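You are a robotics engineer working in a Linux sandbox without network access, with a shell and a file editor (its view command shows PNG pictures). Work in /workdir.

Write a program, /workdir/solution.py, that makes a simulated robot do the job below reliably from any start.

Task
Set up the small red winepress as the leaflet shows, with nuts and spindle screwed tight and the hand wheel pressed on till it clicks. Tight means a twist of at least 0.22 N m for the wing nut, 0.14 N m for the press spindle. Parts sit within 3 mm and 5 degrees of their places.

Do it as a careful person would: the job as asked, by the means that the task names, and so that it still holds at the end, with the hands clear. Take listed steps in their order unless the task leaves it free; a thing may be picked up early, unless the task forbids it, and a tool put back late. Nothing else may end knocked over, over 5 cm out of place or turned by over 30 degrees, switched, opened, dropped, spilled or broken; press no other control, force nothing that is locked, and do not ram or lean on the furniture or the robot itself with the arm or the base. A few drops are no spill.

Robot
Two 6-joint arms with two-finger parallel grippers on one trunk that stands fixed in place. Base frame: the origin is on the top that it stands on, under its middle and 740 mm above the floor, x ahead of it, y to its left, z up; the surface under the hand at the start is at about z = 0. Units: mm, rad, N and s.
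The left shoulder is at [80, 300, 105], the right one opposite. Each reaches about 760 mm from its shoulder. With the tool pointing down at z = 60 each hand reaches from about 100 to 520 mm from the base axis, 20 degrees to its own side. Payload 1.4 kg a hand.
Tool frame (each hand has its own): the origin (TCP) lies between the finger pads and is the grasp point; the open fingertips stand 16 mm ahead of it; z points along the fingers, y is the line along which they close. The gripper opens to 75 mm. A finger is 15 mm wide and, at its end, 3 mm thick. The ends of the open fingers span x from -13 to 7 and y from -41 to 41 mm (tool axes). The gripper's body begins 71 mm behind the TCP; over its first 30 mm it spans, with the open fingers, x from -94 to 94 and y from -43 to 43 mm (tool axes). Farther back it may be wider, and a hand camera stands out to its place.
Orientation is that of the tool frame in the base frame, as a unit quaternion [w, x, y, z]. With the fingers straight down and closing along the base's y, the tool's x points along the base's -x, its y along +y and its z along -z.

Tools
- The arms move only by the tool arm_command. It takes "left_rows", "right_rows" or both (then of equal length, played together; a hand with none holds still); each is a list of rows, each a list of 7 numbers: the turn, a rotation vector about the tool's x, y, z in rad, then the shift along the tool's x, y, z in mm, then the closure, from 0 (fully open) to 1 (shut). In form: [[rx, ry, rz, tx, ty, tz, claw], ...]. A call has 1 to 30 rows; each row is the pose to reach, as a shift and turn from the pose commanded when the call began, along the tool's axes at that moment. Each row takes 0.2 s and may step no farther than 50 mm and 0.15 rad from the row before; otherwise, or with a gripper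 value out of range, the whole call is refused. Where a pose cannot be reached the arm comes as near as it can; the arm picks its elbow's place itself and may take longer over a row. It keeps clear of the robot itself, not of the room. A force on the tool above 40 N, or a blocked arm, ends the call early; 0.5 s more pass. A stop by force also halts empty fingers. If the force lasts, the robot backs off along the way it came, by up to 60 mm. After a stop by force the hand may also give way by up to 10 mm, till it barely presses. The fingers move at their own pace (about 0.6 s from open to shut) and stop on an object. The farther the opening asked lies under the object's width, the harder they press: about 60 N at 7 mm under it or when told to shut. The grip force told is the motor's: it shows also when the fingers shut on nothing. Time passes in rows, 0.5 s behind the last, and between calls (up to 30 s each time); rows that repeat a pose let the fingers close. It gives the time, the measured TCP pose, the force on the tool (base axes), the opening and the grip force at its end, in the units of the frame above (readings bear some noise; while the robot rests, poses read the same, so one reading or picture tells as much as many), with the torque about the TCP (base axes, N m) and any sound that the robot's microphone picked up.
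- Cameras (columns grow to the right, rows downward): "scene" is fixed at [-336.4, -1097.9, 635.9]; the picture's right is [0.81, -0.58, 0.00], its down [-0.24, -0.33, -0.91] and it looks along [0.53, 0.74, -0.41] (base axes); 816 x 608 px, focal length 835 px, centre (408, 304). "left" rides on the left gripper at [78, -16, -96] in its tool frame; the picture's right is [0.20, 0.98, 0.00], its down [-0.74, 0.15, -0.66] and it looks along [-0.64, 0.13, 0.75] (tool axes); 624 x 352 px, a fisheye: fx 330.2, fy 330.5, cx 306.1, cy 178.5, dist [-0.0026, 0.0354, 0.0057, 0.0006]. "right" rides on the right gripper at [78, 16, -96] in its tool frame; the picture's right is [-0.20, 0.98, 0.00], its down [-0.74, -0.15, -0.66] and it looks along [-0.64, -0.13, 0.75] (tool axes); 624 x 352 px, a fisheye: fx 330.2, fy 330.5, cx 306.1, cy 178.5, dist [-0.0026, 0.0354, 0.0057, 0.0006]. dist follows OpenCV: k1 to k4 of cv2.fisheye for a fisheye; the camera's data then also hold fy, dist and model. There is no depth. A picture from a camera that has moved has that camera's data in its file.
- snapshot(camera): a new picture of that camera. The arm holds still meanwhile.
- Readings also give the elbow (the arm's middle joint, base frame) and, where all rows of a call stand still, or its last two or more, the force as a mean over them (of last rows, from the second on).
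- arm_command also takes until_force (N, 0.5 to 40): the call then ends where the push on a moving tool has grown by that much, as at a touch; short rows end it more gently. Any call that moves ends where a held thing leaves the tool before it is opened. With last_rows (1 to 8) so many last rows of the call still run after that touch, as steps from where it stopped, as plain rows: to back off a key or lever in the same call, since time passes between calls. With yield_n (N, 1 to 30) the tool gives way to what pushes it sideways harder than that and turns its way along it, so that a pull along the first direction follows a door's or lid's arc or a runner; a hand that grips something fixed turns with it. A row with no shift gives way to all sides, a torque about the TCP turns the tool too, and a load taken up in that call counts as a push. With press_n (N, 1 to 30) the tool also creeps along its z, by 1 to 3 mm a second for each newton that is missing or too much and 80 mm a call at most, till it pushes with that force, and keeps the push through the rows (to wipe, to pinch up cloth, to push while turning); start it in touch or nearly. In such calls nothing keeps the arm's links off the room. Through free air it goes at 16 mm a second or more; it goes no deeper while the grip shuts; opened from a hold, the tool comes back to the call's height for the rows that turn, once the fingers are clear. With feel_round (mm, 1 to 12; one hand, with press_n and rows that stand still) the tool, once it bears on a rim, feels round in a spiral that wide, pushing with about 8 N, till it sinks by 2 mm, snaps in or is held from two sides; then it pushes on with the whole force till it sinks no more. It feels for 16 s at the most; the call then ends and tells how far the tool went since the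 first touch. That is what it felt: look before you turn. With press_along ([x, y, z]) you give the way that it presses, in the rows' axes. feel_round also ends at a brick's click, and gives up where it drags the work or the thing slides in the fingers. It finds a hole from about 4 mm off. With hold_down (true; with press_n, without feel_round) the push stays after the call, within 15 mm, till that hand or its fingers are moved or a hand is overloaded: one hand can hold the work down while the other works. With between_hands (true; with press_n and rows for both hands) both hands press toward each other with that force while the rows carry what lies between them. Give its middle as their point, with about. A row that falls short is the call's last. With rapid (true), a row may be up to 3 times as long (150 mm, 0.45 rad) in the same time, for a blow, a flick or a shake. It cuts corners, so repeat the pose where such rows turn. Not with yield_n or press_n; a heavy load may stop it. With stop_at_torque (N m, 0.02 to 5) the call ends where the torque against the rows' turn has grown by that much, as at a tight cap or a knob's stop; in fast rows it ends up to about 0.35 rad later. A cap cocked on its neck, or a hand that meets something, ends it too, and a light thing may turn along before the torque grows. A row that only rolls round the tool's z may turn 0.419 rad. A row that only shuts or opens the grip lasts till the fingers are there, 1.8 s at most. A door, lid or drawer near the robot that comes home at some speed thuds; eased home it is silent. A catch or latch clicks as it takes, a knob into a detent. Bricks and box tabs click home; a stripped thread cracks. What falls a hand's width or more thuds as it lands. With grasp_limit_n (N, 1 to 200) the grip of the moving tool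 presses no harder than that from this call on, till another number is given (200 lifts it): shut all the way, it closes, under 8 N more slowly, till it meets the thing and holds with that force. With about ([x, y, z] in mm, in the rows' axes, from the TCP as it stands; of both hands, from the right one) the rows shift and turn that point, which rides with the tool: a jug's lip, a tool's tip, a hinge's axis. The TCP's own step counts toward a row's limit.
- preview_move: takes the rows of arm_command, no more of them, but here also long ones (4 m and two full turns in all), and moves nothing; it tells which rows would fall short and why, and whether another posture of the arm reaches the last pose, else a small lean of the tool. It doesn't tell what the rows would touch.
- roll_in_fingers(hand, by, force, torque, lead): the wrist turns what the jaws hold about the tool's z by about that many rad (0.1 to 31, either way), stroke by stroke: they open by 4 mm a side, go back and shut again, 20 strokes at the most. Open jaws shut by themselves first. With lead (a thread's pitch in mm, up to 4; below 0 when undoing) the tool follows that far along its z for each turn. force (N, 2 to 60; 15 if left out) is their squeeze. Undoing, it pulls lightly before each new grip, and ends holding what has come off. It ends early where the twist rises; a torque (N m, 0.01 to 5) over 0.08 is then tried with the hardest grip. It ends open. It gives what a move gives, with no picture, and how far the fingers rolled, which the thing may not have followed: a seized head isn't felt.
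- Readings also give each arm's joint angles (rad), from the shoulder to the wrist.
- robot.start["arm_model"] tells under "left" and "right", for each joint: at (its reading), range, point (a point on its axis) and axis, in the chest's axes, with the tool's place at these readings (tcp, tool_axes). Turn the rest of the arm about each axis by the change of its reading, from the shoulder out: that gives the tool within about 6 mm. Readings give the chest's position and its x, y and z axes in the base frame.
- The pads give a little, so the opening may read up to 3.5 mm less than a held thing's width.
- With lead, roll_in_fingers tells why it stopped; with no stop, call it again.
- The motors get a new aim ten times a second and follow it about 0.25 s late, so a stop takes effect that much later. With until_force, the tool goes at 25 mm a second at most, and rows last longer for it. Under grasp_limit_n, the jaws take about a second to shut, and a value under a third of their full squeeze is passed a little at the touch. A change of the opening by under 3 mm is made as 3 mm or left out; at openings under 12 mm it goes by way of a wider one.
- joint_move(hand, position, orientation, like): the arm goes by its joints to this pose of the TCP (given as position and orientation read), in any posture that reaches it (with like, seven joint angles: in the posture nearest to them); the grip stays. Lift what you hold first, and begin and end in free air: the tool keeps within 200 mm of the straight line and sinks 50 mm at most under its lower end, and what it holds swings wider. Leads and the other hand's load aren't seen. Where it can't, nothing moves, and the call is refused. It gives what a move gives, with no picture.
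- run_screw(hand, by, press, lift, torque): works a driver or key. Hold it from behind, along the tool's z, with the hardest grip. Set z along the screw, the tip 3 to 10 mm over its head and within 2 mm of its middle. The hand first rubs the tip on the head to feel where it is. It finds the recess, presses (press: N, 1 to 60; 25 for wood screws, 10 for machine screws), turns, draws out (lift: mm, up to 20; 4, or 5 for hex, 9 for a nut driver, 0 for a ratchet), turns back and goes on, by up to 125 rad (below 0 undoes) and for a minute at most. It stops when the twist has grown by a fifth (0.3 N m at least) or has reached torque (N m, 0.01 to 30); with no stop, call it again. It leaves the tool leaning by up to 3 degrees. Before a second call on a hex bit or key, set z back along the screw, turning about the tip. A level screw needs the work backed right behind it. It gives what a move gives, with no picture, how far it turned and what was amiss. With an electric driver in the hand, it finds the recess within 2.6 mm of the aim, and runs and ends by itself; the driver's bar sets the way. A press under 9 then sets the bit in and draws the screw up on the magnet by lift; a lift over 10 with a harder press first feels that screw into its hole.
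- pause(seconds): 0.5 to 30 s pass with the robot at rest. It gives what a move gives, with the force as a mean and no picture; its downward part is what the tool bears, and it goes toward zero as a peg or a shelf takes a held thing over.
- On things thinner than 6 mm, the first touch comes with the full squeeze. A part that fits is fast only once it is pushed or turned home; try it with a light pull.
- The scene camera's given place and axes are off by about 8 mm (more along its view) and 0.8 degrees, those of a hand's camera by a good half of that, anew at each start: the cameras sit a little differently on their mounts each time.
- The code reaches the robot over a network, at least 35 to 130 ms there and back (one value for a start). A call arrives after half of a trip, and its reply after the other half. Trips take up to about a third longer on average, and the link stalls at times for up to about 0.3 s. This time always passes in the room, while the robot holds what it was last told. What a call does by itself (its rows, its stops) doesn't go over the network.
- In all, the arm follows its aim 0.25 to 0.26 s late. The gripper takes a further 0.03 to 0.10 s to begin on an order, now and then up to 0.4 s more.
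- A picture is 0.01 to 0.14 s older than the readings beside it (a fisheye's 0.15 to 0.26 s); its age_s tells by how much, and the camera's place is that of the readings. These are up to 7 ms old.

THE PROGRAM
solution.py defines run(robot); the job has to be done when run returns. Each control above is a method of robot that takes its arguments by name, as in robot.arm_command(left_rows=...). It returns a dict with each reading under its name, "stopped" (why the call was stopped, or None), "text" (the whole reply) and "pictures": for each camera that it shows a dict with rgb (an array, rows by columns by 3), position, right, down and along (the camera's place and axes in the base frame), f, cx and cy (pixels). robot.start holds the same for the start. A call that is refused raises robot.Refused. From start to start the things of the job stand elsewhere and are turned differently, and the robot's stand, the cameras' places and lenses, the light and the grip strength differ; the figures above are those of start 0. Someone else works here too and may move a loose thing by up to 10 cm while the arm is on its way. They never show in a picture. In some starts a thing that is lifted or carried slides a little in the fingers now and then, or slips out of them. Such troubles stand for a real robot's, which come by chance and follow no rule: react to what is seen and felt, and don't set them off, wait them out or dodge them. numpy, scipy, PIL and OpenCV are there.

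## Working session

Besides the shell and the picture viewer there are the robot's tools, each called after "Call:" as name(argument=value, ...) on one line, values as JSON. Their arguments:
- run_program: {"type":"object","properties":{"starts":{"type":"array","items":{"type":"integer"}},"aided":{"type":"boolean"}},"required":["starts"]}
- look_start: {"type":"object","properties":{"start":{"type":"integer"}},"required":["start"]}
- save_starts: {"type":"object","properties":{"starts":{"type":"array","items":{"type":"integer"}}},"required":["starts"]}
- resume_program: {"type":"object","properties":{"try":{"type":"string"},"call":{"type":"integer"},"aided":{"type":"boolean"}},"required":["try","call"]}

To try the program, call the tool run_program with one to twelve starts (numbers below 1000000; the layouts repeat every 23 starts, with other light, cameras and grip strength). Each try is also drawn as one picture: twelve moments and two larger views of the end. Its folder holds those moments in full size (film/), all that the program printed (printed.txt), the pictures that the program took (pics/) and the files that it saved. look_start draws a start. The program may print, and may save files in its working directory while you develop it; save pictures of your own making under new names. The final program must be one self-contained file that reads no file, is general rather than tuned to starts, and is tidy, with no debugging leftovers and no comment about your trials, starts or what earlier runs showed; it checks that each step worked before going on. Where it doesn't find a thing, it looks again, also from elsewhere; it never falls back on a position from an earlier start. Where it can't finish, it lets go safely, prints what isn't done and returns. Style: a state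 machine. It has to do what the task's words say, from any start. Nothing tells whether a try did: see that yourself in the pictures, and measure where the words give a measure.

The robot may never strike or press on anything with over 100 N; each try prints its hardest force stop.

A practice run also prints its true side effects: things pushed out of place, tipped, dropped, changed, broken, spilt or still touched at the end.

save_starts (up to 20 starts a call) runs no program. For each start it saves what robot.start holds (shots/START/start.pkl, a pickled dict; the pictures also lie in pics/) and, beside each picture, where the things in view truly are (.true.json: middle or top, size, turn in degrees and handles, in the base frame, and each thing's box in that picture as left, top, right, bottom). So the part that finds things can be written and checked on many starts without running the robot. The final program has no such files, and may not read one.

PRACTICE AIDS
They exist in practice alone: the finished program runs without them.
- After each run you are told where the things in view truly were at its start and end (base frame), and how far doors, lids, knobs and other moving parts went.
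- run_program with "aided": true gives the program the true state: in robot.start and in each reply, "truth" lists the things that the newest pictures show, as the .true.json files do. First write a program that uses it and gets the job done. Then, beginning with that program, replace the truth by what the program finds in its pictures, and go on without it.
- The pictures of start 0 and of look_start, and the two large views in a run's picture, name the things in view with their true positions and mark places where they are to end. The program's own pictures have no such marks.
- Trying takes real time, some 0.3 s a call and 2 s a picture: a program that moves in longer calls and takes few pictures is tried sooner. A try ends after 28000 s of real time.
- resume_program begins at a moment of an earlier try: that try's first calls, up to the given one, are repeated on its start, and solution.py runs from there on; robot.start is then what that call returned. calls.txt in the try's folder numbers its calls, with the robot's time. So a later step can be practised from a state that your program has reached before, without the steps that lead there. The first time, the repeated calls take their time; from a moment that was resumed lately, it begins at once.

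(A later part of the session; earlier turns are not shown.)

```bash
cd /workdir && cat src/75_paths.py src/78_parts.py
```

```text
# ---------------------------------------------------------------------------
# Paths that keep clear of the table, the things and the robot itself
# ---------------------------------------------------------------------------

WIDE = 28.0
HIGH = np.array([0, -0.35, 1.25, 1.3, 0, 0])
SMALL_SHIFTS = shift(*(9 * unit(lattice((-1, 0, 1), (-1, 0, 1), (0, 1))[np.arange(18) != 8] * 1.0)).T)
SMALL_TURNS = np.concatenate([shift(z=3) @ turn(axis, [-0.08, 0.08]) for axis in range(3)])


def hand_balls(side, opening):
    finger = FINGER_BALLS + [0, opening / 2, 0, 0]
    return np.r_[finger, finger * [1, -1, 1, 1], HAND_BALLS, [CAMERA_BALL * [1, side, 1, 1]]]


def joint_line(a, b):
    return np.linspace(a, b, int(np.abs((b - a) * [2, 2, 2, 1, 1, 0.6]).max() / 0.08) + 2)[1:]


class Pilot:
    """Moves one arm through the scene."""

    def __init__(self, scene, arm):
        self.scene, self.arm = scene, arm
        self.other = next(other for other in scene.arms if other is not arm)
        self.random = np.random.default_rng(0)

    def room(self, q, opening, but=(), grasping=False):
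        """The least free space round the arm, and what it carries, in each posture.

        A thing that is being searched for may stand anywhere, so the height over the table counts less then.
        """
        arm, scene = self.arm, self.scene
        hand = hand_balls(arm.side, opening)
        if arm.held and not grasping:
            hand = np.r_[hand, np.c_[apply(arm.held.local.value, arm.held.shape.skin), np.zeros(150)]]
        groups = [(6, hand), (3, LINK_BALLS[3]), (2, LINK_BALLS[2]), (1, LINK_BALLS[1])]
        as_read = links(q, arm.side)
        points, own = (np.concatenate([apply(frames[link], balls[:, :3]) for link, balls in groups], 1)
                       for frames in (arm.tool.frames(q), as_read))
        radii = np.concatenate([balls[:, 3] for _, balls in groups])
        above = points[..., 2] - radii
        if grasping:
            above[:, radii < 1] *= 6
        above = np.minimum(above - scene.bench.height(points), above / (5 if scene.searching else 1))
        coarse = np.flatnonzero((radii[:-3] > 5) | (np.arange(len(radii) - 3) % 5 == 0))
        rooms = [above, scene.distance(points, 80, (*but, arm.held)) - radii, stand_distance(own[:, :-3]) - radii[:-3],
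                 UPPER_ARM.distance(apply(inv(as_read[1]), own[:, coarse[:-5]])) - radii[coarse[:-5]]]
        if not grasping:
            rooms.append(self.room_from_other(points[:, coarse]) - radii[coarse])
        return np.concatenate(rooms, 1).min(1).clip(None, WIDE)

    def dip(self, poses, opening):
        """How far the hand reaches below the table's top in some tool poses."""
        balls = hand_balls(self.arm.side, opening)
        return (balls[:, 3] - poses[..., 2, :3] @ balls[:, :3].T - poses[..., 2, 3:]).max(-1)

    def room_from_other(self, points):
        balls = self.other.balls()
        return (norm(points[..., None, :] - balls[:, :3]) - balls[:, 3]).min(-1)

    def way_out(self, q):
        """Small steps that lead from a posture up and away into wide free space."""
        tool, opening = self.arm.tool, self.arm.opening
        path, room = [q], self.room(q[None], opening)[0]
        while room < WIDE and len(path) < 25:
            pose = tool.pose_at(path[-1])
            moves = np.r_[SMALL_SHIFTS, about(pose[:3, 3], SMALL_TURNS)]
            options = within_limits(tool.joints_for(moves @ pose), 0.03)
            rooms = self.room(options, opening)
            rises = tool.pose_at(options)[:, 2, 3] - pose[2, 3]
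            best = np.argmax(rooms + 0.25 * rises - 3 * norm(options - path[-1]))
            path.append(options[best])
            room = rooms[best]

    def bridge(self, start, goal):
        """The shortest free path over random raised postures; legs are checked as they are needed."""
        opening = self.arm.opening
        needed = min(WIDE - 6, self.room(np.array([start, goal]), opening).min() - 2)
        for scatter in (0.1, 0.25, 0.4):
            nodes = start + self.random.uniform(-0.1, 1.1, (80, 1)) * (goal - start)
            nodes[:, 1:4] += self.random.uniform(0, 1.1, (80, 1)) * (HIGH - nodes)[:, 1:4]
            nodes = within_limits(nodes + self.random.normal(0, scatter, nodes.shape), 0.05)
            nodes = np.r_[[start, goal], nodes[self.room(nodes, opening) >= WIDE]]
            lengths = norm((nodes[:, None] - nodes) * [2, 2, 2, 1, 1, 0.6]) + 0.2
            free = set()
            for _ in range(80):
                _, before = dijkstra(lengths, indices=1, return_predecessors=True)
                stops = [0]
                while before[stops[-1]] >= 0:
                    stops.append(before[stops[-1]])
                legs = list(zip(stops, stops[1:]))
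                for i, j in [leg for leg in legs if leg not in free]:
                    if self.room(joint_line(nodes[i], nodes[j]), opening).min() < needed:
                        lengths[i, j] = lengths[j, i] = 0
                        break
                    free.add((i, j))
                else:
                    if legs:
                        return np.concatenate([joint_line(nodes[i], nodes[j]) for i, j in legs])
                    break
        raise Trouble(f"the {self.arm.hand} arm finds no free path")

    def run(self, path, free=True):
        self.arm.follow(path, np.clip(1.3 * self.room(path, self.arm.opening), 8, 36), free)

    def withdraw(self):
        path = self.way_out(self.arm.q)
        if len(path) > 1:
            self.run(path[1:], False)

    def travel(self, goal):
        """Goes to a posture, by the shortest way if that is no tighter than its ends."""
        arm = self.arm
        goal = within_limits(goal, 0.02)
        if self.room(arm.q[None], arm.opening)[0] < 4:
            self.withdraw()
        path = joint_line(arm.q, goal)
        rooms = self.room(np.r_[[arm.q], path], arm.opening)
        if rooms.min() < min(rooms[0], rooms[-1]) - 1 or (rooms < WIDE - 6).sum() > 5:
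            out, back = self.way_out(arm.q), self.way_out(goal)[::-1]
            path = np.r_[out[1:], self.bridge(out[-1], back[0]), back[1:]]
        self.run(path)

    def viewpoint(self, point, distance, pitch, unlike=(), hidden_too=False):
        """A free posture whose camera sees a point from about `pitch` above, unlike the given directions."""
        arm = self.arm
        azimuth, down, roll, extra = lattice(span(180, 20)[1:], pitch + span(15, 15), span(180, 20)[1:], (0, 60, 140)).T
        sights = shift(*point) @ turn(2, azimuth * DEG) @ turn(1, (90 + down) * DEG) @ shift(z=-distance - extra)
        q = arm.tool.joints_for(sights @ turn(2, roll * DEG) @ turn(0, -0.27) @ inv(arm.eye.local.value))
        cost = 0.3 * norm(q - arm.q) + np.abs(down - pitch) / 30 + extra / 50
        for direction in unlike:
            cost += 3 * np.abs(sights[:, :3, 2] @ direction) ** 2
        order = [k for k in np.argsort(cost) if joint_room(q[k]) > 0.08]
        for chosen in np.array_split(np.array(order[:300], int), 10) if len(order) >= 10 else ():
            lines = np.linspace(sights[chosen, :3, 3], point + 45 * -sights[chosen, :3, 2], 14, axis=1)
            clear = np.minimum(self.scene.distance(lines, 10, [self.other.held]), self.room_from_other(lines) + 35)
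            good = chosen[((clear.min(1) > 3) | hidden_too) & (self.room(q[chosen], arm.opening) > WIDE - 6)]
            if len(good):
                return q[good[0]]

    def park(self):
        if np.abs(self.arm.q - mirrored(PARK, self.arm.side)).max() > 0.1:
            self.travel(mirrored(PARK, self.arm.side))
# ---------------------------------------------------------------------------
# How each part is held, where it goes and how it gets there
# ---------------------------------------------------------------------------

def spins(count):
    return turn(2, np.arange(count) * 2 * np.pi / count)


def key(z, xy=(0, 0), twist=0, down=0):
    """A pose relative to a seat (mm, degrees), with the force that the hand presses down with there (N)."""
    return np.array([*xy, z, 0, 0, twist * DEG, down], float)


def feel(rim, depth, twist=0, down=1.5):
    """Comes down on a rim without a push, and then presses on into it, turning to and fro."""
    return [key(rim - 1), key(rim - 2, twist=twist, down=down), key(rim - depth, twist=-twist, down=down)]


class Pinch(typing.NamedTuple):
    """The fingers close on a point of a part along `azimuth`, turned by `tilt` about the part's x axis.

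    The point lies `depth` ahead of the TCP. For a pinch that only just holds, the fingertips `sink` on to the table.
    The part's `width` there may be off by `leeway`; the fingers come to it `margin` wider. A pinch that is second
    best has a `cost`.
    """
    point: tuple
    azimuth: float
    width: float
    depth: float
    tilt: float = 0
    sink: float = 0
    leeway: float = 3
    margin: float = 15
    cost: float = 0


class Hold:
    """A pinch, with the tool pitched about the line along which the fingers close."""

    def __init__(self, pinch, pitch, fit_to_seat=False):
        self.pinch = (shift(*pinch.point) @ turn(0, pinch.tilt * DEG) @ turn(2, (pinch.azimuth - 90) * DEG)
                      @ turn(1, np.pi - pitch))
        self.pose, self.pitch, self.fit_to_seat = self.pinch @ shift(z=-pinch.depth), pitch, fit_to_seat
        self.width, self.sink, self.leeway = pinch.width, pinch.sink, pinch.leeway
        self.opening = min(FULL_OPENING, pinch.width + pinch.margin - pinch.sink)
        self.cost = norm(np.array(pinch.point[:2])) / 70 + pinch.cost

    def fits(self, opening):
        return self.width - 3 - self.leeway < opening < self.width + self.leeway


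class Part:
    """One step of the leaflet.

    `seats` lie in the frame of `base`. The part looks the same after each of the `twins` and fits its
    seat after each of the `turns`. `entry` leads through free air to just above the seat or its rim.
    `catch` finds the way past that rim, to below the height `caught`, with aims `stride` apart. `home`
    leads on to below the height `deep`, where the part is let go. The tool pitches by up to `pitch`
    degrees at the seat; the `spare` pinches serve only to move the part on the table, where it may be let go
    `askew` to topple by itself. Once in, the part
    can shift by about `play` mm and lean by about `lean` rad; it has to be seen within `near` mm of its seat.
    """

    def __init__(self, base, seats, twins, pinches, weight, entry, home, catch=(), caught=2.2, deep=2.2, stride=0.0,
                 turns=None, spare=(), askew=(), pitch=70, force=200, lift=16, play=0.4, lean=0.003, near=4.0):
        self.base, self.seats, self.weight, self.force, self.lift = base, seats, weight, force, lift
        self.play, self.near = np.array([play, play, 0.4, lean, lean, 0.03]), near
        self.caught, self.deep, self.stride = caught, deep, stride
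        self.twins, self.turns, self.layings = twins, twins if turns is None else turns, np.array([*twins, *askew])
        self.entry, self.catch, self.home = (np.reshape(keys, (-1, 7)) for keys in (entry, catch, home))
        self.course = np.r_[self.entry, self.catch[-1:], self.home[-1:]]
        self.course[:, 2] = self.course[:, 2].clip(0)
        self.holds = [Hold(pinch, angle * DEG, pinch in pinches and abs(angle) <= pitch)
                      for pinch in (*pinches, *spare) for angle in span(175, 5)]


class Thread:
    """How a screwed part is turned: the pinches to take it by, and the twist at which it is surely tight.

    Each pinch holds for so many small `steps` under load.
    """

    def __init__(self, lead, twins, pinches, steps, opening, force, snug, tight):
        self.lead, self.twins, self.pinches, self.opening, self.force = lead, twins, pinches, opening, force
        self.steps, self.snug, self.tight = steps, snug, tight


class Berth:
    """A seat, with the turn in which a part goes into it."""

    def __init__(self, base, seat, turned):
        self.base, self.seat, self.turned = base, seat, turned

    frame = property(lambda self: self.base.pose @ self.seat)

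    def pose(self, keys):
        return self.frame @ motion(keys[..., :6]) @ self.turned

    def place(self, thing):
        """A thing's pose as a key."""
        return np.r_[six_vector(inv(self.frame) @ thing.pose @ inv(self.turned)), 0]

    def offset(self, thing):
        """How far a thing is beside its seat and above it (mm), and how far it leans (rad)."""
        T = inv(self.frame) @ thing.pose
        return norm(T[:2, 3]), T[2, 3], angle_between(T[:3, 2], UP)

    def on_axis(self, thing):
        """The pose of a thing that stands straight over its seat, at the height and turn that it has."""
        T = inv(self.frame) @ thing.pose
        return self.frame @ shift(z=T[2, 3]) @ turn(2, heading(T[:, 0]))


ROUND = spins(24)
STUD_RIM = STUD_TOP - SHOULDER_Z
PLUNGER_SEAT = PLATE_TOP + PARCEL_HEIGHT + 1
SPINDLE_SEAT = PLUNGER_SEAT + PLUNGER_HEIGHT - SHOULDER_Z
SPINDLE_RIM = YOKE_HEIGHT - SPINDLE_SEAT
PARTS = {
    "beaker": Part("press", [shift(*BEAKER_SPOT, SPOT_TOP)], ROUND, [Pinch((0, 0, 28), 0, 53, 10)], weight=0.9, force=20,
                   entry=[key(12, (-11, -11)), key(2, (-11, -11)), key(2)], home=[key(0)], near=1.9),
    "ring": Part("press", [shift(z=TRAY_FLOOR)], spins(8), [Pinch((47.3, 0, 15), azimuth, 18.6, 10) for azimuth in (0, 180)],
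                 weight=3.7, entry=[key(16), key(7)], home=[*feel(4, 3, 2), key(-1, down=1.5)], stride=0.8),
    "parcel": Part("press", [shift(z=PLATE_TOP)], ROUND, [Pinch((0, 0, 23), 0, 58, 10)], weight=0.7, force=4,
                   entry=[key(26), key(4)], home=[key(0)], near=1.9),
    "stave": Part("ring", spins(8) @ shift(x=SLOT_RADIUS), spins(2),
                  [Pinch((0, 0, 78), 0, 12, 8), Pinch((0, 0, 78), 90, 26, 11), Pinch((0, 0, 78), 90, 26, 14.5, cost=2)],
                  spare=[Pinch((0, 0, z), azimuth, width, depth, cost=1) for z in (45, 15)
                         for azimuth, width, depth in ((0, 12, 8), (90, 26, 13.5))],
                  weight=0.17, lift=28, entry=[key(33), key(25.5)], catch=feel(RING_HEIGHT, 6, down=2), caught=17, stride=1.6,
                  home=[key(3, down=1.5)], deep=15, lean=0.015),
    "hoop": Part("ring", [shift(z=STAVE_LENGTH - HOOP_SKIRT)], spins(8),
                 [Pinch((50.4, 0, 14.5), azimuth, 15, 11) for azimuth in (0, 180)], weight=2.2, entry=[key(24), key(16.5)],
                 catch=feel(HOOP_SKIRT, 4, 2, 1), caught=11.5, stride=0.8, home=[key(6)], deep=9.5, play=1.2, near=2.7),
    "plunger": Part("press", [shift(z=PLUNGER_SEAT)], ROUND, [Pinch((0, 0, 57), 0, 27.8, 10)], weight=1.0,
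                    entry=[key(63), key(30), key(5)], home=[key(0.5)], deep=3, near=1.9),
    "yoke": Part("press", [shift(z=SHOULDER_Z) @ turn(2, np.pi / 2)], spins(2),
                 [Pinch((x, 0, 9), 90, 27.8, 11, cost=6 * (abs(x) > 50)) for x in (0, -35, 35, -70, 70)], weight=3.9,
                 spare=[Pinch((x, -9, 7), 90, 14, 12, tilt=90, cost=abs(x) / 20) for x in (0, -35, 35, -70, 70)],
                 askew=[inv(resting("yoke", 0)) @ resting("yoke", -35)],
                 entry=[key(34), key(29.5)], catch=feel(STUD_RIM, 6, 1), caught=22.5, stride=0.8, home=[key(0, down=2)], deep=10),
    "nut": Part("press", shift(y=np.array([-POST_Y, POST_Y]), z=SHOULDER_Z + YOKE_HEIGHT), spins(2),
                [Pinch((0, 0, 15), 0, 37.6, 12, margin=24), Pinch((0, 0, 15), 0, 37.6, 17.5, sink=4, cost=4)],
                spare=[Pinch((0, 0, 10.9), azimuth, 18, 12, tilt=90, leeway=7, margin=20) for azimuth in (90, -90)],
                weight=0.2, turns=ROUND, pitch=115, entry=[key(21), key(15)], catch=feel(STUD_RIM - YOKE_HEIGHT, 4, 4),
                caught=10.4, stride=0.8, home=[key(7, twist=-15, down=1.5)], deep=10.4),
    "spindle": Part("yoke", [shift(z=SPINDLE_SEAT)], spins(6), [Pinch((0, 0, 56.5), 0, 29, 10)], turns=ROUND, pitch=115,
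                    spare=[Pinch((0, 0, 8), 0, 13.5, 13), Pinch((0, 0, 28), 0, 13.5, 12)], weight=1.3,
                    entry=[key(SPINDLE_RIM + 9), key(SPINDLE_RIM + 3.5)], catch=feel(SPINDLE_RIM, 5, 4),
                    caught=SPINDLE_RIM - 1.4, stride=0.8, home=[key(SPINDLE_RIM - 6, twist=-15, down=1.5)],
                    deep=SPINDLE_RIM - 0.3),
    "wheel": Part("spindle", [shift(z=HEX_TOP)], ROUND, [Pinch((0, 0, 8), 0, 58, 12)], weight=0.7, entry=[key(22), key(16.5)],
                  catch=feel(PEG_TOP - HEX_TOP - 1, 5, 4), caught=11, stride=0.8, home=[key(2, down=3)], deep=11),
}
THREADS = {
    "nut": Thread(1.25, spins(2), [Pinch((0, 0, 16), 0, 37.6, 11), Pinch((-13, 0, 17), 90, 3.4, 12)], steps=(3, 20),
                  opening=56, force=200, snug=0.22, tight=0.36),
    "spindle": Thread(2.5, spins(72), [Pinch((0, 0, 56.5), 90, 28, 10)], steps=(20,),
                      opening=46, force=38, snug=0.18, tight=0.32),
}
```

```bash
cd /workdir && cat src/80_plans.py
```

```text
# ---------------------------------------------------------------------------
# Choosing arms, holds and postures
# ---------------------------------------------------------------------------

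FINGER_EDGE = np.array([6.5, 0.0, 16.0])
FINGERTIP = np.array([0.0, 0.0, 14.0])
THUMB_OPENING = 31.0
CLICK_FORCES = np.arange(10.0, 51, 5)


def descent(*heights):
    return shift(z=np.array(heights, float))


def handy_twin(thing, pose, grasp):
    """The twin of a pose in which the fingers that hold a part by `grasp` close level and point down the most."""
    twins = PARTS[thing.kind].layings
    heights = (pose @ twins @ grasp)[:, 2]
    return twins[np.argmin(5 * np.abs(heights[:, 1]) + heights[:, 2])]


class Plan:
    """Which arm takes which thing by which hold, and where to: a seat, or a spot on the table."""

    def __init__(self, cost, hand, thing, twin, hold):
        self.cost, self.hand, self.thing, self.twin, self.hold = cost, hand, thing, twin, hold
        self.spot = None


class Planner:
    def __init__(self, scene, hands):
        self.scene, self.hands = scene, hands
        self.random = np.random.default_rng(0)

    def strain(self, hand, poses, opening, thing=None, lenient=False):
        """How awkward each row of tool poses is; infinite where one is out of reach or the hand is in the table.

        Given the thing that is handled, the room round the whole arm counts too.
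        """
        q = hand.arm.tool.joints_for(poses)
        slack = joint_room(q).min(-1) + 0.03 * lenient
        reached = (slack > 0.03) & (hand.dip(poses, opening).max(-1) < 2 * lenient)
        cost = np.where(reached, 0.1 / slack.clip(0.03), np.inf)
        for tried in hand.tried:
            cost += 2 * np.exp(-(norm(q - tried).min(-1) / 0.3) ** 2)
        if thing and reached.any():
            room = hand.room(q[reached].reshape(-1, 6), opening, [thing], True) + 2 * lenient
            room = room.reshape(reached.sum(), -1).min(1)
            cost[reached] += np.where(room > 0.5, 6 / (room.clip(0) + 1), np.inf)
        return cost

    def holds(self, hand, thing, to_seat):
        """The holds in which the hand touches the part with its pads alone."""
        holds = [hold for hold in PARTS[thing.kind].holds if hold.fit_to_seat or not to_seat]
        for hold in holds:
            balls = hand_balls(hand.arm.side, hold.opening)
            if (thing.shape.distance(apply(hold.pose, balls[:, :3])) - balls[:, 3]).min() > 2:
                yield hold

    def seatings(self, hand, thing, grasp, width, seat, lenient=False):
        """The strain of putting a part into a seat, for each of the turns in which it fits."""
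        part = PARTS[thing.kind]
        poses = Berth(self.scene.one(part.base), seat, part.turns[:, None]).pose(part.course) @ grasp
        return self.strain(hand, poses, width + 8, thing, lenient)

    def berth_for_load(self, hand, seat):
        """The best way into the seat for what the hand holds; None if there is none."""
        thing = hand.arm.held
        part = PARTS[thing.kind]
        costs = self.seatings(hand, thing, inv(thing.local.value), hand.hold.width, seat, lenient=True)
        if np.isfinite(costs.min()):
            return Berth(self.scene.one(part.base), seat, part.turns[costs.argmin()])

    def pickings(self, hand, thing, poses, hold, roughly=False):
        """The strain of taking a part that lies at some poses, for each of its twins; `roughly` skips the room round it."""
        part = PARTS[thing.kind]
        grasps = poses[..., None, :, :] @ part.twins @ hold.pose
        pitch = np.arccos(-grasps[..., 2, 2].clip(-1, 1))
        usable = (np.abs(grasps[..., 2, 1]) < 0.4) & (pitch < (26 if hold.sink else 71) * DEG)
        cost = np.full(usable.shape, np.inf)
        if usable.any():
            course = descent(0, part.lift) @ grasps[usable][:, None]
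            cost[usable] = self.strain(hand, course, hold.opening, None if roughly else thing)
        return cost + 0.75 * pitch ** 2 + hold.cost

    def endings(self, thing, seat):
        """The arms and holds with which a part can be put into the seat, with their strain."""
        endings = [(hand, hold, self.seatings(hand, thing, hold.pose, hold.width, seat).min() + 0.75 * hold.pitch ** 2)
                   for hand in self.hands for hold in self.holds(hand, thing, True)]
        return [ending for ending in endings if np.isfinite(ending[2])]

    def hardest(self, thing, seats):
        """The index of the seat that is hardest to get at; it is filled while there is most room."""
        def ease(seat):
            return sum(np.exp(-strain - 2 * hold.pitch ** 2) for _, hold, strain in self.endings(thing, seat)
                       if hold.width == PARTS[thing.kind].holds[0].width)
        return int(np.argmin([ease(seat) for seat in seats])) if len(seats) > 2 else 0

    def best_pick(self, thing, pose, endings):
        plans = [Plan(np.inf, None, thing, None, None)]
        for hand, hold, strain in endings:
            costs = self.pickings(hand, thing, pose, hold)
            plans.append(Plan(strain + costs.min(), hand, thing, PARTS[thing.kind].twins[costs.argmin()], hold))
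        return min(plans, key=lambda plan: plan.cost)

    def clearance(self, thing, poses, enough):
        """The free space round a thing in each of some poses on the table."""
        skin = apply(poses, thing.shape.skin[::5])
        room = np.minimum(self.scene.distance(skin, enough, [thing]), stand_distance(skin))
        return np.minimum(room, self.scene.bench.inset(skin) + 15).min(-1)

    def free_spots(self, thing):
        """For each way to lay a thing down: free poses on the table and how cramped they are."""
        for rest, _ in STEADY_RESTS[thing.kind]:
            x, y, yaw = self.random.uniform((130, -600, -np.pi), (560, 700, np.pi), (5000, 3)).T
            poses = shift(x, y) @ turn(2, yaw) @ rest
            bare = self.scene.bench.bare(apply(poses, thing.shape.skin[::5])).min(-1)
            room = self.clearance(thing, poses, 50)
            free = room > 20
            if free.any():
                yield poses[free], (50 - room[free]) / 20 + 2 * (bare[free] < 8)

    def spot_for_load(self, hand):
        """Where the hand can lay down what it holds."""
        thing = hand.arm.held
        for spots, cramped in self.free_spots(thing):
            spots = spots @ handy_twin(thing, spots[0], inv(thing.local.value))
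            falls = hand.fall(spots)
            poses = hand.tool_pose(descent(0, 20) @ (shift(z=falls) @ spots)[:, None])
            costs = cramped + self.strain(hand, poses, hand.hold.opening, lenient=True) + 10 * np.abs(poses[:, 0, 2, 1])
            costs += norm((poses[:, 0] - hand.arm.pose)[:, :2, 3]) / 300 + falls / 2
            best = np.argsort(costs)[:80]
            costs = costs[best] + self.strain(hand, poses[best], hand.hold.opening, thing, lenient=True)
            if np.isfinite(costs.min()):
                return spots[best[costs.argmin()]]
        raise Trouble(f"there is no place to lay the {thing.kind} down")

    def first_legs(self, thing):
        """Some easy and some less easy ways to take a thing, wherever it is to go."""
        plans = [Plan(cost, hand, thing, twin, hold) for hand in self.hands for hold in self.holds(hand, thing, False)
                 for cost, twin in zip(self.pickings(hand, thing, thing.pose, hold), PARTS[thing.kind].twins)
                 if np.isfinite(cost)]
        plans.sort(key=lambda plan: plan.cost)
        return [plans[k] for k in np.unique(np.geomspace(1, len(plans), 20).astype(int) - 1)] if plans else []

    def detour(self, thing, endings):
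        """The best way to lay a thing down elsewhere, from where it can go to its seat, and the cost of both legs."""
        legs, best, least = self.first_legs(thing), None, np.inf
        for spots, cramped in self.free_spots(thing) if legs and endings else ():
            useful = sorted(endings, key=lambda ending: ending[2] + self.pickings(
                ending[0], thing, spots[:60], ending[1], roughly=True).min(initial=np.inf))[:14]
            twins = [handy_twin(thing, spots[0], leg.hold.pose) for leg in legs]
            courses = np.array([descent(0, 20) @ spots[:, None] @ twin @ leg.hold.pose for leg, twin in zip(legs, twins)])
            there = np.array([leg.cost + self.strain(leg.hand, course, leg.hold.opening) for leg, course in zip(legs, courses)])
            there += 0.75 * np.arccos(-courses[:, :, 0, 2, 2].clip(-1, 1)) ** 2
            hopeful = np.argsort(there.min(0) + cramped)[:1200]
            onward = np.min([strain + self.pickings(hand, thing, spots[hopeful], hold, True).min(1)
                             for hand, hold, strain in useful], 0)
            for k in hopeful[np.argsort((there.min(0) + cramped)[hopeful] + onward)[:30]]:
                onward = cramped[k] + self.best_pick(thing, spots[k], useful).cost
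                for leg, twin, course, cost in zip(legs, twins, courses[:, k], there[:, k] + onward):
                    if cost < least:
                        cost += self.strain(leg.hand, course[None], leg.hold.opening, thing)[0]
                        if cost < least:
                            best, least, leg.spot = leg, cost, spots[k] @ twin
            if best:
                break
        return best, least

    def plan(self, things, seat):
        """The next carry that takes one of the things to the seat or nearer to it; None if there is none."""
        endings = self.endings(things[0], seat)
        plan = min((self.best_pick(thing, thing.pose, endings) for thing in things), key=lambda plan: plan.cost)
        if plan.cost > 7:
            for thing in things:
                detour, cost = self.detour(thing, endings)
                if cost + 2 < plan.cost:
                    return detour
        return plan if np.isfinite(plan.cost) else None

    def hook(self, hand, thing, way):
        """The shut fingertips' poses just behind the nearest wall of a thing that is to go along `way`."""
        azimuth, pitch, roll = lattice(span(20, 20), np.arange(5, 66, 10), span(105, 15)).T * DEG
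        turned = turn(2, heading(-way) + azimuth) @ turn(1, np.pi - pitch) @ turn(2, roll) @ shift(z=-16)
        balls = hand_balls(hand.arm.side, 0)[:2 * len(FINGER_BALLS)]
        fingers = apply(turned, balls[:, :3])
        floor = max(0, apply(thing.pose, thing.shape.ends.reshape(-1, 3))[:, 2].min())
        lifts = shift(z=floor + 2.5 - (fingers[..., 2] - balls[:, 3]).min(1))
        places = shift(*(thing.middle * [1, 1, 0] - span(thing.shape.radius + 30, 4)[:, None] * way).T)
        poses = places @ (lifts @ turned)[:, None]
        gaps = (thing.shape.distance(apply(inv(thing.pose) @ poses, balls[:, :3])) - balls[:, 3]).min(-1)
        behind = np.logical_or.accumulate(gaps < -1, 1) & (gaps > 4)
        return poses[np.arange(len(poses)), behind.argmax(1)][behind.any(1)], pitch[behind.any(1)]

    def drag(self, thing):
        """The hand, the hooking pose and the shift that draw a thing to where it is easier to take."""
        best, least = None, np.inf
        for hand, angle in itertools.product(self.hands, span(180, 20)[1:] * DEG):
            way = apply(turn(2, angle), unit((hand.arm.base - thing.middle) * [1, 1, 0]))
            shifts = np.arange(0, 131, 10)[:, None] * way
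            room = self.clearance(thing, shift(*shifts.T) @ thing.pose, 30)
            reach = norm((thing.middle + shifts - hand.arm.base)[:, :2])
            free = np.minimum.accumulate(room) > min(2, room[0] - 1)
            gain = np.where(free, room / 12 - np.abs(reach - 400) / 40, -np.inf)
            if gain[3:].max() > gain[0]:
                pull = shifts[3 + gain[3:].argmax()]
                poses, pitch = self.hook(hand, thing, way)
                course = np.array([shift(z=25), np.eye(4), shift(*pull / 2), shift(*pull)]) @ poses[:, None]
                costs = self.strain(hand, course, 0, thing) + 3 * pitch ** 2 - gain[3:].max()
                if costs.min(initial=np.inf) < least:
                    best, least = (hand, poses[costs.argmin()], pull), costs.min()
        return best

    def window(self, thing):
        """The hand, its grips and the range of bearings that give the longest strokes, over a quarter turn, on a screw."""
        thread, axis = THREADS[thing.kind], shift(*thing.pose[:3, 3])
        best, most = None, -np.inf
        for hand, pitch in itertools.product(self.hands, np.arange(20, 66, 5) * DEG):
            bearings = heading(thing.middle - hand.arm.base) + span(175, 5) * DEG
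            grips = np.array([turn(2, (90 - pinch.azimuth) * DEG) @ Hold(pinch, pitch).pose for pinch in thread.pinches])
            poses = axis @ turn(2, bearings)[:, None] @ grips
            gearing = np.abs(np.gradient(hand.arm.tool.joints_for(poses), bearings, axis=0)).max((1, 2))
            awkward = np.maximum(self.strain(hand, poses, thread.opening, thing), 1.15 * gearing)
            for limit in (2.5, 6):
                for run in np.split(np.arange(len(awkward)), np.flatnonzero(np.diff(awkward < limit)) + 1):
                    score = min(len(run), 27) - 4 * pitch - 2 * limit
                    if awkward[run[0]] < limit and len(run) > 19 and score > most:
                        best, most = (hand, grips, bearings[run[0]], bearings[run[-1]]), score
        if not best:
            raise Trouble(f"no hand can turn the {thing.kind}")
        return best

    def thumb(self, wheel):
        """The hand and the pose, relative to the wheel's web, in which two fingertips can press hardest."""
        azimuth, pitch = lattice(span(180, 10)[1:], np.arange(15, 61, 5)).T * DEG
        turned = turn(2, azimuth) @ turn(1, np.pi - pitch) @ shift(*-FINGER_EDGE)
        web, options = apply(wheel.pose, WEB_TOP * UP), []
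        for hand in self.hands:
            poses = shift(*web) @ descent(14, -4) @ turned[:, None]
            q = hand.arm.tool.joints_for(shift(*web) @ turned)
            bend = give(hand.arm.tool.frames(q), FINGER_EDGE)
            force = (CLICK_FORCES * (joint_room(q[:, None] + CLICK_FORCES[:, None] * bend[:, None]) > 0.01)).max(1)
            costs = self.strain(hand, poses, THUMB_OPENING, wheel) - force / 4 + 100 * norm(bend)
            options.append((costs.min(), hand, turned[costs.argmin()]))
        cost, hand, pose = min(options, key=lambda option: option[0])
        if not np.isfinite(cost):
            raise Trouble("no hand can press on the wheel")
        return hand, pose
```

```bash
cd /workdir && cat src/85_hands.py
```

```text
# ---------------------------------------------------------------------------
# What one hand does: taking, fitting, screwing, pressing and letting go
# ---------------------------------------------------------------------------

MOVED_ON_TABLE = np.array([5, 5, 0.2, 0.002, 0.002, 0.1])
LEANING = np.array([0, 0, 0, 0.04, 0.04, 0])
IN_HAND = np.array([0.8, 0.25, 0.8, 0.006, 0.008, 0.01])
SLID_IN_HAND = np.array([1, 1, 4, 0.015, 0.015, 0.02])
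SLIDES = shift(z=-np.arange(5, 21, 5))
LET_GO = np.array([1, 1, 1, 0.015, 0.015, 0.025])
ON_THREAD = np.array([0.2, 0.2, 0.3, 0.003, 0.003, 0.03])
PLAY = np.array([0.3, 0.3, 0.05, 0.001, 0.001, 0.005])
ROW_STEP = np.array([1, 1, 1, 0.02, 0.02, 0.03, 0.4])
SPIRAL = [key(0, np.sqrt(k) * np.array([np.cos(2.4 * k), np.sin(2.4 * k)])) for k in range(10)]
SWING = 0.55
TABLE = types.SimpleNamespace(pose=np.eye(4))


def bearing(pose):
    return heading(pose[:3, 1]) - np.pi / 2


def convincing(thing):
    """The support that a picture has to give a thing; less for one that was found again after a miss."""
    return CONVINCING * 0.8 ** len(thing.missed_at)


class Hand(Pilot):
    def __init__(self, scene, arm):
        super().__init__(scene, arm)
        self.hold = self.grasped = None
        self.tried = []

    def pinch(self, hold):
        return self.arm.pose @ inv(hold.pose) @ hold.pinch

    def move_to(self, pose, speed=8, free=True):
        self.arm.follow(within_limits(self.arm.straight(pose), 0.015), speed, free)

    def settle_at(self, pose, tolerance, point=ORIGIN, swing=1.0):
        """Works off what the friction has left between a point of the tool and where the pose wants it."""
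        for _ in range(4):
            if norm((apply(self.arm.pose, point) - apply(pose, point)) * [1, 1, 0.5]) < tolerance:
                break
            self.arm.settle(within_limits(self.arm.tool.joints_for(pose), 0.015), point, swing)

    def try_posture(self, pose):
        """Travels to a pose. The posture is noted, so that a step that has to be redone is done differently."""
        self.tried.append(self.arm.tool.joints_for(pose))
        self.travel(self.tried[-1])

    def inspect(self, thing, doubt, instead=None, as_wanted=lambda: True):
        """Looks at a thing, also from elsewhere unless it shows as wanted, and tells whether it was seen."""
        sights, seen = [], False
        while True:
            turned = thing.pose @ spins(12)[1:6] if thing.kind == "nut" and thing.seated else ()
            shown = self.scene.examine(self.arm, thing, doubt, instead=instead, others=turned) > convincing(thing)
            if shown and as_wanted():
                return True
            sights.append(unit(thing.middle - self.arm.eye.pose[:3, 3]))
            seen, q = seen or shown, self.viewpoint(thing.middle, 190, 50, sights) if len(sights) < 3 else None
            if q is None:
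                return seen
            self.travel(q)

    def look_round(self, point, distance):
        """Pictures of the table round a point, from several sides."""
        pictures = []
        self.withdraw()
        self.arm.grip(FULL_OPENING)
        for pitch, hidden_too in zip((75, 60, 60) * 2, [False] * 3 + [True] * 3):
            sights = [unit(point - picture.eye.pose[:3, 3]) for picture in pictures]
            q = self.viewpoint(point, distance, pitch, sights, hidden_too) if len(pictures) < 3 else None
            if q is not None:
                self.travel(q)
                pictures.append(self.scene.search_picture(self.arm))
        return pictures

    def look_everywhere(self):
        pictures = []
        for q, opening in zip(mirrored(SURVEY, self.arm.side), SURVEY_OPENINGS):
            if self.room(q[None], FULL_OPENING)[0] > WIDE - 6:
                self.arm.grip(opening)
                self.travel(q)
                pictures.append(self.scene.search_picture(self.arm))
        self.park()
        return pictures

    def approach(self, thing, twin, hold):
        """Goes down to a thing with open fingers, unless the pictures on the way show that it is gone."""
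        arm = self.arm
        grasp = thing.pose @ twin @ hold.pose
        top = apply(thing.pose, thing.shape.ends.reshape(-1, 3))[:, 2].max()
        doubt, least = MOVED_ON_TABLE + LEANING * (thing.parent is not None), 0.77 * convincing(thing)
        arm.grip(hold.opening)
        self.try_posture(shift(z=top + 40 - grasp[2, 3]) @ grasp)
        if self.scene.examine(arm, thing, doubt) < least:
            return False
        self.move_to(shift(z=14) @ thing.pose @ twin @ hold.pose, 10)
        return self.scene.examine(arm, thing, doubt / 3) > least

    def take(self, thing, twin, hold):
        """Pinches a thing and lifts it, out of its seat the way it came; tells whether the pinch was good."""
        arm, part = self.arm, PARTS[thing.kind]
        pose, base = thing.pose @ twin, self.scene.one(part.base)
        lifts = part.entry[::-1, :3] @ base.pose[:3, :3].T if thing.parent is base else [part.lift * UP]
        self.move_to(pose @ hold.pose, 5)
        self.settle_at(pose @ hold.pose, 1.6, FINGERTIP, 0.75)
        if hold.sink:
            rows = arm.tool.joints_for(descent(*-hold.sink * np.linspace(0, 1.5, 12).clip(0, 1)) @ pose @ hold.pose)
            arm.bear(rows, FINGERTIP, np.linspace(-1, 1.5, 12).clip(0), SWING * np.linspace(1, 0, 12))
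        else:
            arm.relax()
        off = six_vector(inv(pose @ hold.pinch) @ self.pinch(hold))
        arm.grip(0, part.force)
        if not hold.fits(arm.opening):
            arm.grip(hold.opening)
            return False
        self.hold, arm.held, arm.emptied = hold, thing, False
        thing.missed_at, thing.ruled_out = [], []
        thing.put(self.pinch(hold) @ inv(hold.pinch @ motion(off * [1, 0, 1, 0, 1, 0])), IN_HAND, arm.tool, self.pinch(hold))
        self.grasped = thing.local.value
        arm.friction.expect_load(part.weight, apply(thing.local.value, thing.shape.middle))
        for lifted in shift(*np.transpose(lifts)) @ arm.pose:
            self.move_to(lifted, 6)
        self.look_at_load()
        return True

    def has_load(self):
        return self.arm.opening > 2.5 and not self.arm.emptied

    def look_at_load(self):
        if not self.has_load():
            raise Trouble(f"the {self.arm.held.kind} has slipped out of the fingers")
        pinch = shift(*self.pinch(self.hold)[:3, 3])
        self.scene.examine(self.arm, self.arm.held, SLID_IN_HAND, pinch, self.arm.pose @ self.grasped, SLIDES @ self.arm.held.pose)

    def tool_pose(self, pose):
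        """Where the tool is when its load has this pose."""
        return pose @ inv(self.arm.held.local.value)

    def guide(self, berth, start, keys):
        """Aims the load from one key to the next; the soft arm yields to what it touches."""
        keys = np.r_[[start], keys]
        counts = (np.abs(np.diff(keys, axis=0)) / ROW_STEP).max(1).astype(int) + 1
        rows = [np.linspace(a, b, n + 1)[1:] for a, b, n in zip(keys, keys[1:], counts)]
        rows = np.concatenate(rows + [keys[-1:]] * 6)
        swings = SWING * np.minimum(1, np.arange(len(rows))[::-1] / 6)
        q = self.arm.tool.joints_for(self.tool_pose(berth.pose(rows)))
        self.arm.bear(q, self.arm.held.local.value[:3, 3], rows[:, 6], swings)

    def line_up(self, berth, place):
        thing = self.arm.held
        self.move_to(self.tool_pose(berth.pose(place)), 4)
        berth.base.loosen(PLAY)
        self.look_at_load()
        if not self.hold.fits(self.arm.opening):
            raise Trouble(f"the {thing.kind} has turned in the fingers")
        self.settle_at(self.tool_pose(berth.pose(place)), 0.8, thing.local.value[:3, 3])

    def try_seat(self, berth, start, aim, allowance):
        """One try to get the load from `start` to where it is let go; its height may read high by `allowance`."""
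        thing = self.arm.held
        part = PARTS[thing.kind]
        last = start + aim
        self.line_up(berth, last)
        if len(part.catch):
            self.guide(berth, last, part.catch + aim)
            if berth.offset(thing)[1] > part.caught + allowance:
                return False
            aim = key(0, berth.place(thing)[:2])
            last = part.catch[-1] + aim
        self.guide(berth, last, part.home + aim)
        aside, above, _ = berth.offset(thing)
        return above < part.deep and (part.stride > 0 or aside < 1.1)

    def insert(self, berth):
        """Carries the load to its seat and tries, aiming a little differently each time, till it is in."""
        arm, part = self.arm, PARTS[self.arm.held.kind]
        self.try_posture(self.tool_pose(berth.pose(part.entry[0])))
        self.look_at_load()
        for place in part.entry[1:-1]:
            self.move_to(self.tool_pose(berth.pose(place)), 6)
        start = part.entry[-1]
        for tries, aim in enumerate(SPIRAL):
            if self.try_seat(berth, start, aim * part.stride, min(0.3 * tries, 1.2)):
                return
            arm.relax()
            height = berth.offset(arm.held)[1]
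            start = key(max(start[2], height + 3))
            self.move_to(shift(z=start[2] - height) @ arm.pose, 4, False)
        for place in part.entry[-2::-1]:
            self.move_to(self.tool_pose(berth.pose(place)), 6)
        raise Trouble(f"the {arm.held.kind} doesn't go into its seat")

    def fall(self, spots):
        """How far above some spots on the table the load has to be let go, because the hand is in the way."""
        return (self.dip(self.tool_pose(spots), self.hold.opening) - 1).clip(0, 20)

    def set_down(self, spot):
        thing, over = self.arm.held, shift(z=self.fall(spot)) @ spot
        self.try_posture(self.tool_pose(shift(z=18) @ over))
        self.look_at_load()
        self.move_to(self.tool_pose(shift(z=4) @ over), 4, False)
        place = shift(*over[:3, 3])
        self.guide(Berth(TABLE, place, inv(place) @ over), key(4), [key(-1), key(-1, down=0.5)])
        self.let_go(None)
        thing.put(shift(*(thing.pose - spot)[:2, 3]) @ spot, ON_TABLE)

    def let_go(self, parent):
        arm, thing = self.arm, self.arm.held
        arm.friction.expect_load(0.0)
        arm.relax()
        thing.put(thing.pose, LET_GO, parent)
        arm.held = None
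        arm.grip(min(FULL_OPENING, arm.opening + 9))

    def drag(self, thing, hooked, pull):
        """Draws a thing over the table with the shut fingertips."""
        arm, before = self.arm, thing.middle
        arm.grip(0, 10)
        self.try_posture(shift(z=25) @ hooked)
        self.scene.examine(arm, thing, MOVED_ON_TABLE)
        hooked = shift(*(thing.middle - before)[:2]) @ hooked
        self.move_to(hooked, 5)
        self.settle_at(hooked, 2, FINGER_EDGE)
        self.move_to(shift(*pull + 8 * unit(pull)) @ hooked, 6, False)
        arm.relax()
        self.move_to(shift(*25 * UP - 6 * unit(pull)) @ arm.pose, 6, False)
        thing.put(shift(*pull) @ thing.pose, ON_TABLE)

    def press(self, wheel, thumb):
        """Presses two fingertips on the wheel's web, harder and harder, till it has clicked and sinks no more."""
        arm = self.arm
        arm.grip(THUMB_OPENING)
        self.travel(arm.tool.joints_for(shift(*apply(wheel.pose, (WEB_TOP + 14) * UP)) @ thumb))
        self.scene.examine(arm, wheel, LET_GO)
        pose = shift(*apply(wheel.pose, WEB_TOP * UP)) @ thumb
        self.move_to(shift(z=8) @ pose, 4)
        self.settle_at(shift(z=8) @ pose, 1, FINGER_EDGE)
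        self.move_to(shift(z=-2) @ pose, 3, False)
        rows, forces = np.tile(arm.tool.joints_for(shift(z=-2) @ pose), (5, 1)), np.zeros(5)
        for force in CLICK_FORCES:
            forces, height = np.linspace(forces[-1], force, 6)[1:], arm.pose[2, 3]
            arm.bear(rows, FINGER_EDGE, forces)
            if arm.clicked and force > 25 and height - arm.pose[2, 3] < 2 or norm((arm.pose - pose)[:2, 3]) > 8:
                break
        arm.bear(rows, FINGER_EDGE, np.linspace(forces[-1], 0, 5))
        self.move_to(shift(z=16) @ pose, 6, False)


class Screwing:
    """Turns a part on its thread, stroke by stroke, between the bearings `high` and `low`."""

    def __init__(self, thing, hand, grips, low, high):
        self.thing, self.hand, self.arm, self.thread = thing, hand, hand.arm, THREADS[thing.kind]
        self.grips, self.low, self.high = grips, low, high
        self.grip, self.strokes, self.snug, self.mark = None, 0, False, self.thread.tight

    axis = property(lambda self: shift(*self.thing.pose[:3, 3]))
    bearing = property(lambda self: self.low + (bearing(self.arm.pose) - self.low + 0.6) % (2 * np.pi) - 0.6)

    def take_hold(self):
        """Goes back round the part with open fingers, and pinches it as far back as it allows."""
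        arm, hand, thread = self.arm, self.hand, self.thread
        period = 2 * np.pi / len(thread.twins)
        yaw = heading(self.thing.pose[:, 0])
        starts = [self.high - (self.high - yaw - (pinch.azimuth - 90) * DEG) % period for pinch in thread.pinches]
        grip, start = int(np.argmax(starts)), max(starts)
        arm.grip(thread.opening)
        arm.fix_aim()
        if self.grip is None:
            hand.travel(arm.tool.joints_for(shift(z=20) @ self.axis @ turn(2, start) @ self.grips[grip]))
        else:
            part = np.linspace(0, 1, 12)[1:]
            way = turn(2, self.bearing + part * (start - self.bearing)) @ between(*self.grips[[self.grip, grip]], part)
            arm.follow(arm.tool.joints_for(self.axis @ way), 42)
        if self.grip is None or self.strokes % 3 == 0 or self.snug:
            hand.scene.examine(arm, self.thing, 3 * ON_THREAD)
        pose = self.axis @ turn(2, start) @ self.grips[grip]
        if norm((arm.pose - pose)[:3, 3]) > 5:
            hand.move_to(pose, 5)
        hand.settle_at(pose, 2.2)
        arm.relax()
        arm.grip(0, thread.force)
        self.grip, self.strokes = grip, self.strokes + 1
        if not max(0.5, thread.pinches[grip].width - 6) < arm.opening < thread.pinches[grip].width + 4:
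            raise Trouble(f"the fingers closed to {arm.opening:.0f} mm on the {self.thing.kind}")
        self.held_at, self.held = self.bearing, (arm.pose, self.thing.pose)

    def screwed(self, angles):
        """The motion of the part when it is turned on from where it was pinched."""
        origin = self.held[1][:3, 3]
        return shift(z=-angles * self.thread.lead / (2 * np.pi)) @ about(origin, turn(2, -angles))

    def postures(self, angles):
        return self.arm.tool.joints_for(self.screwed(angles) @ self.held[0])

    def turn_through(self, rows, **options):
        try:
            self.arm.send(self.arm.lead_for(np.r_[rows, rows[-1:]]), **options)
        finally:
            self.thing.put(self.screwed(self.held_at - self.bearing) @ self.held[1], ON_THREAD, self.thing.parent)

    def run_down(self):
        """A whole stroke, unless the part comes snug on the way."""
        rows = paced(self.postures(np.linspace(0, self.held_at - self.low, 30)), 33)
        try:
            self.turn_through(rows, stop_at_torque=self.thread.snug)
        except Trouble:
            if "torque" not in str(self.arm.reply["stopped"]):
                raise
            self.snug = True
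        self.snug |= self.arm.twist > self.thread.snug

    def tighten(self):
        """Turns on in small steps, and tells whether the twist has reached its mark.

        The mark has a reserve over the twist that is asked for, part of which is given up if the grip keeps slipping.
        """
        arm, opening, twists = self.arm, self.arm.opening, [0.0]
        for angle in np.arange(self.held_at - self.bearing, self.held_at - self.low + 0.05, 4 * DEG)[1:]:
            self.turn_through(self.postures(angle - np.array([2, 0]) * DEG))
            twists.append(arm.twist)
            if twists[-1] > self.mark * (1 if twists[-2] > 0.7 * self.mark else 1.5):
                return True
            strained = sum(twist > 0.6 * self.thread.snug for twist in twists)
            if abs(arm.opening - opening) > 2 or strained >= self.thread.steps[self.grip]:
                break
        if len(twists) > 1:
            self.snug = max(twists) > 0.6 * self.thread.snug
        if max(twists) > max(0.7 * self.mark, twists[-1]):
            self.mark = max(0.94 * self.mark, 0.8 * self.thread.tight)
        return False

    def let_go(self):
        self.arm.relax()
        self.arm.grip(self.thread.opening)
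        self.arm.fix_aim()
        self.hand.withdraw()
```

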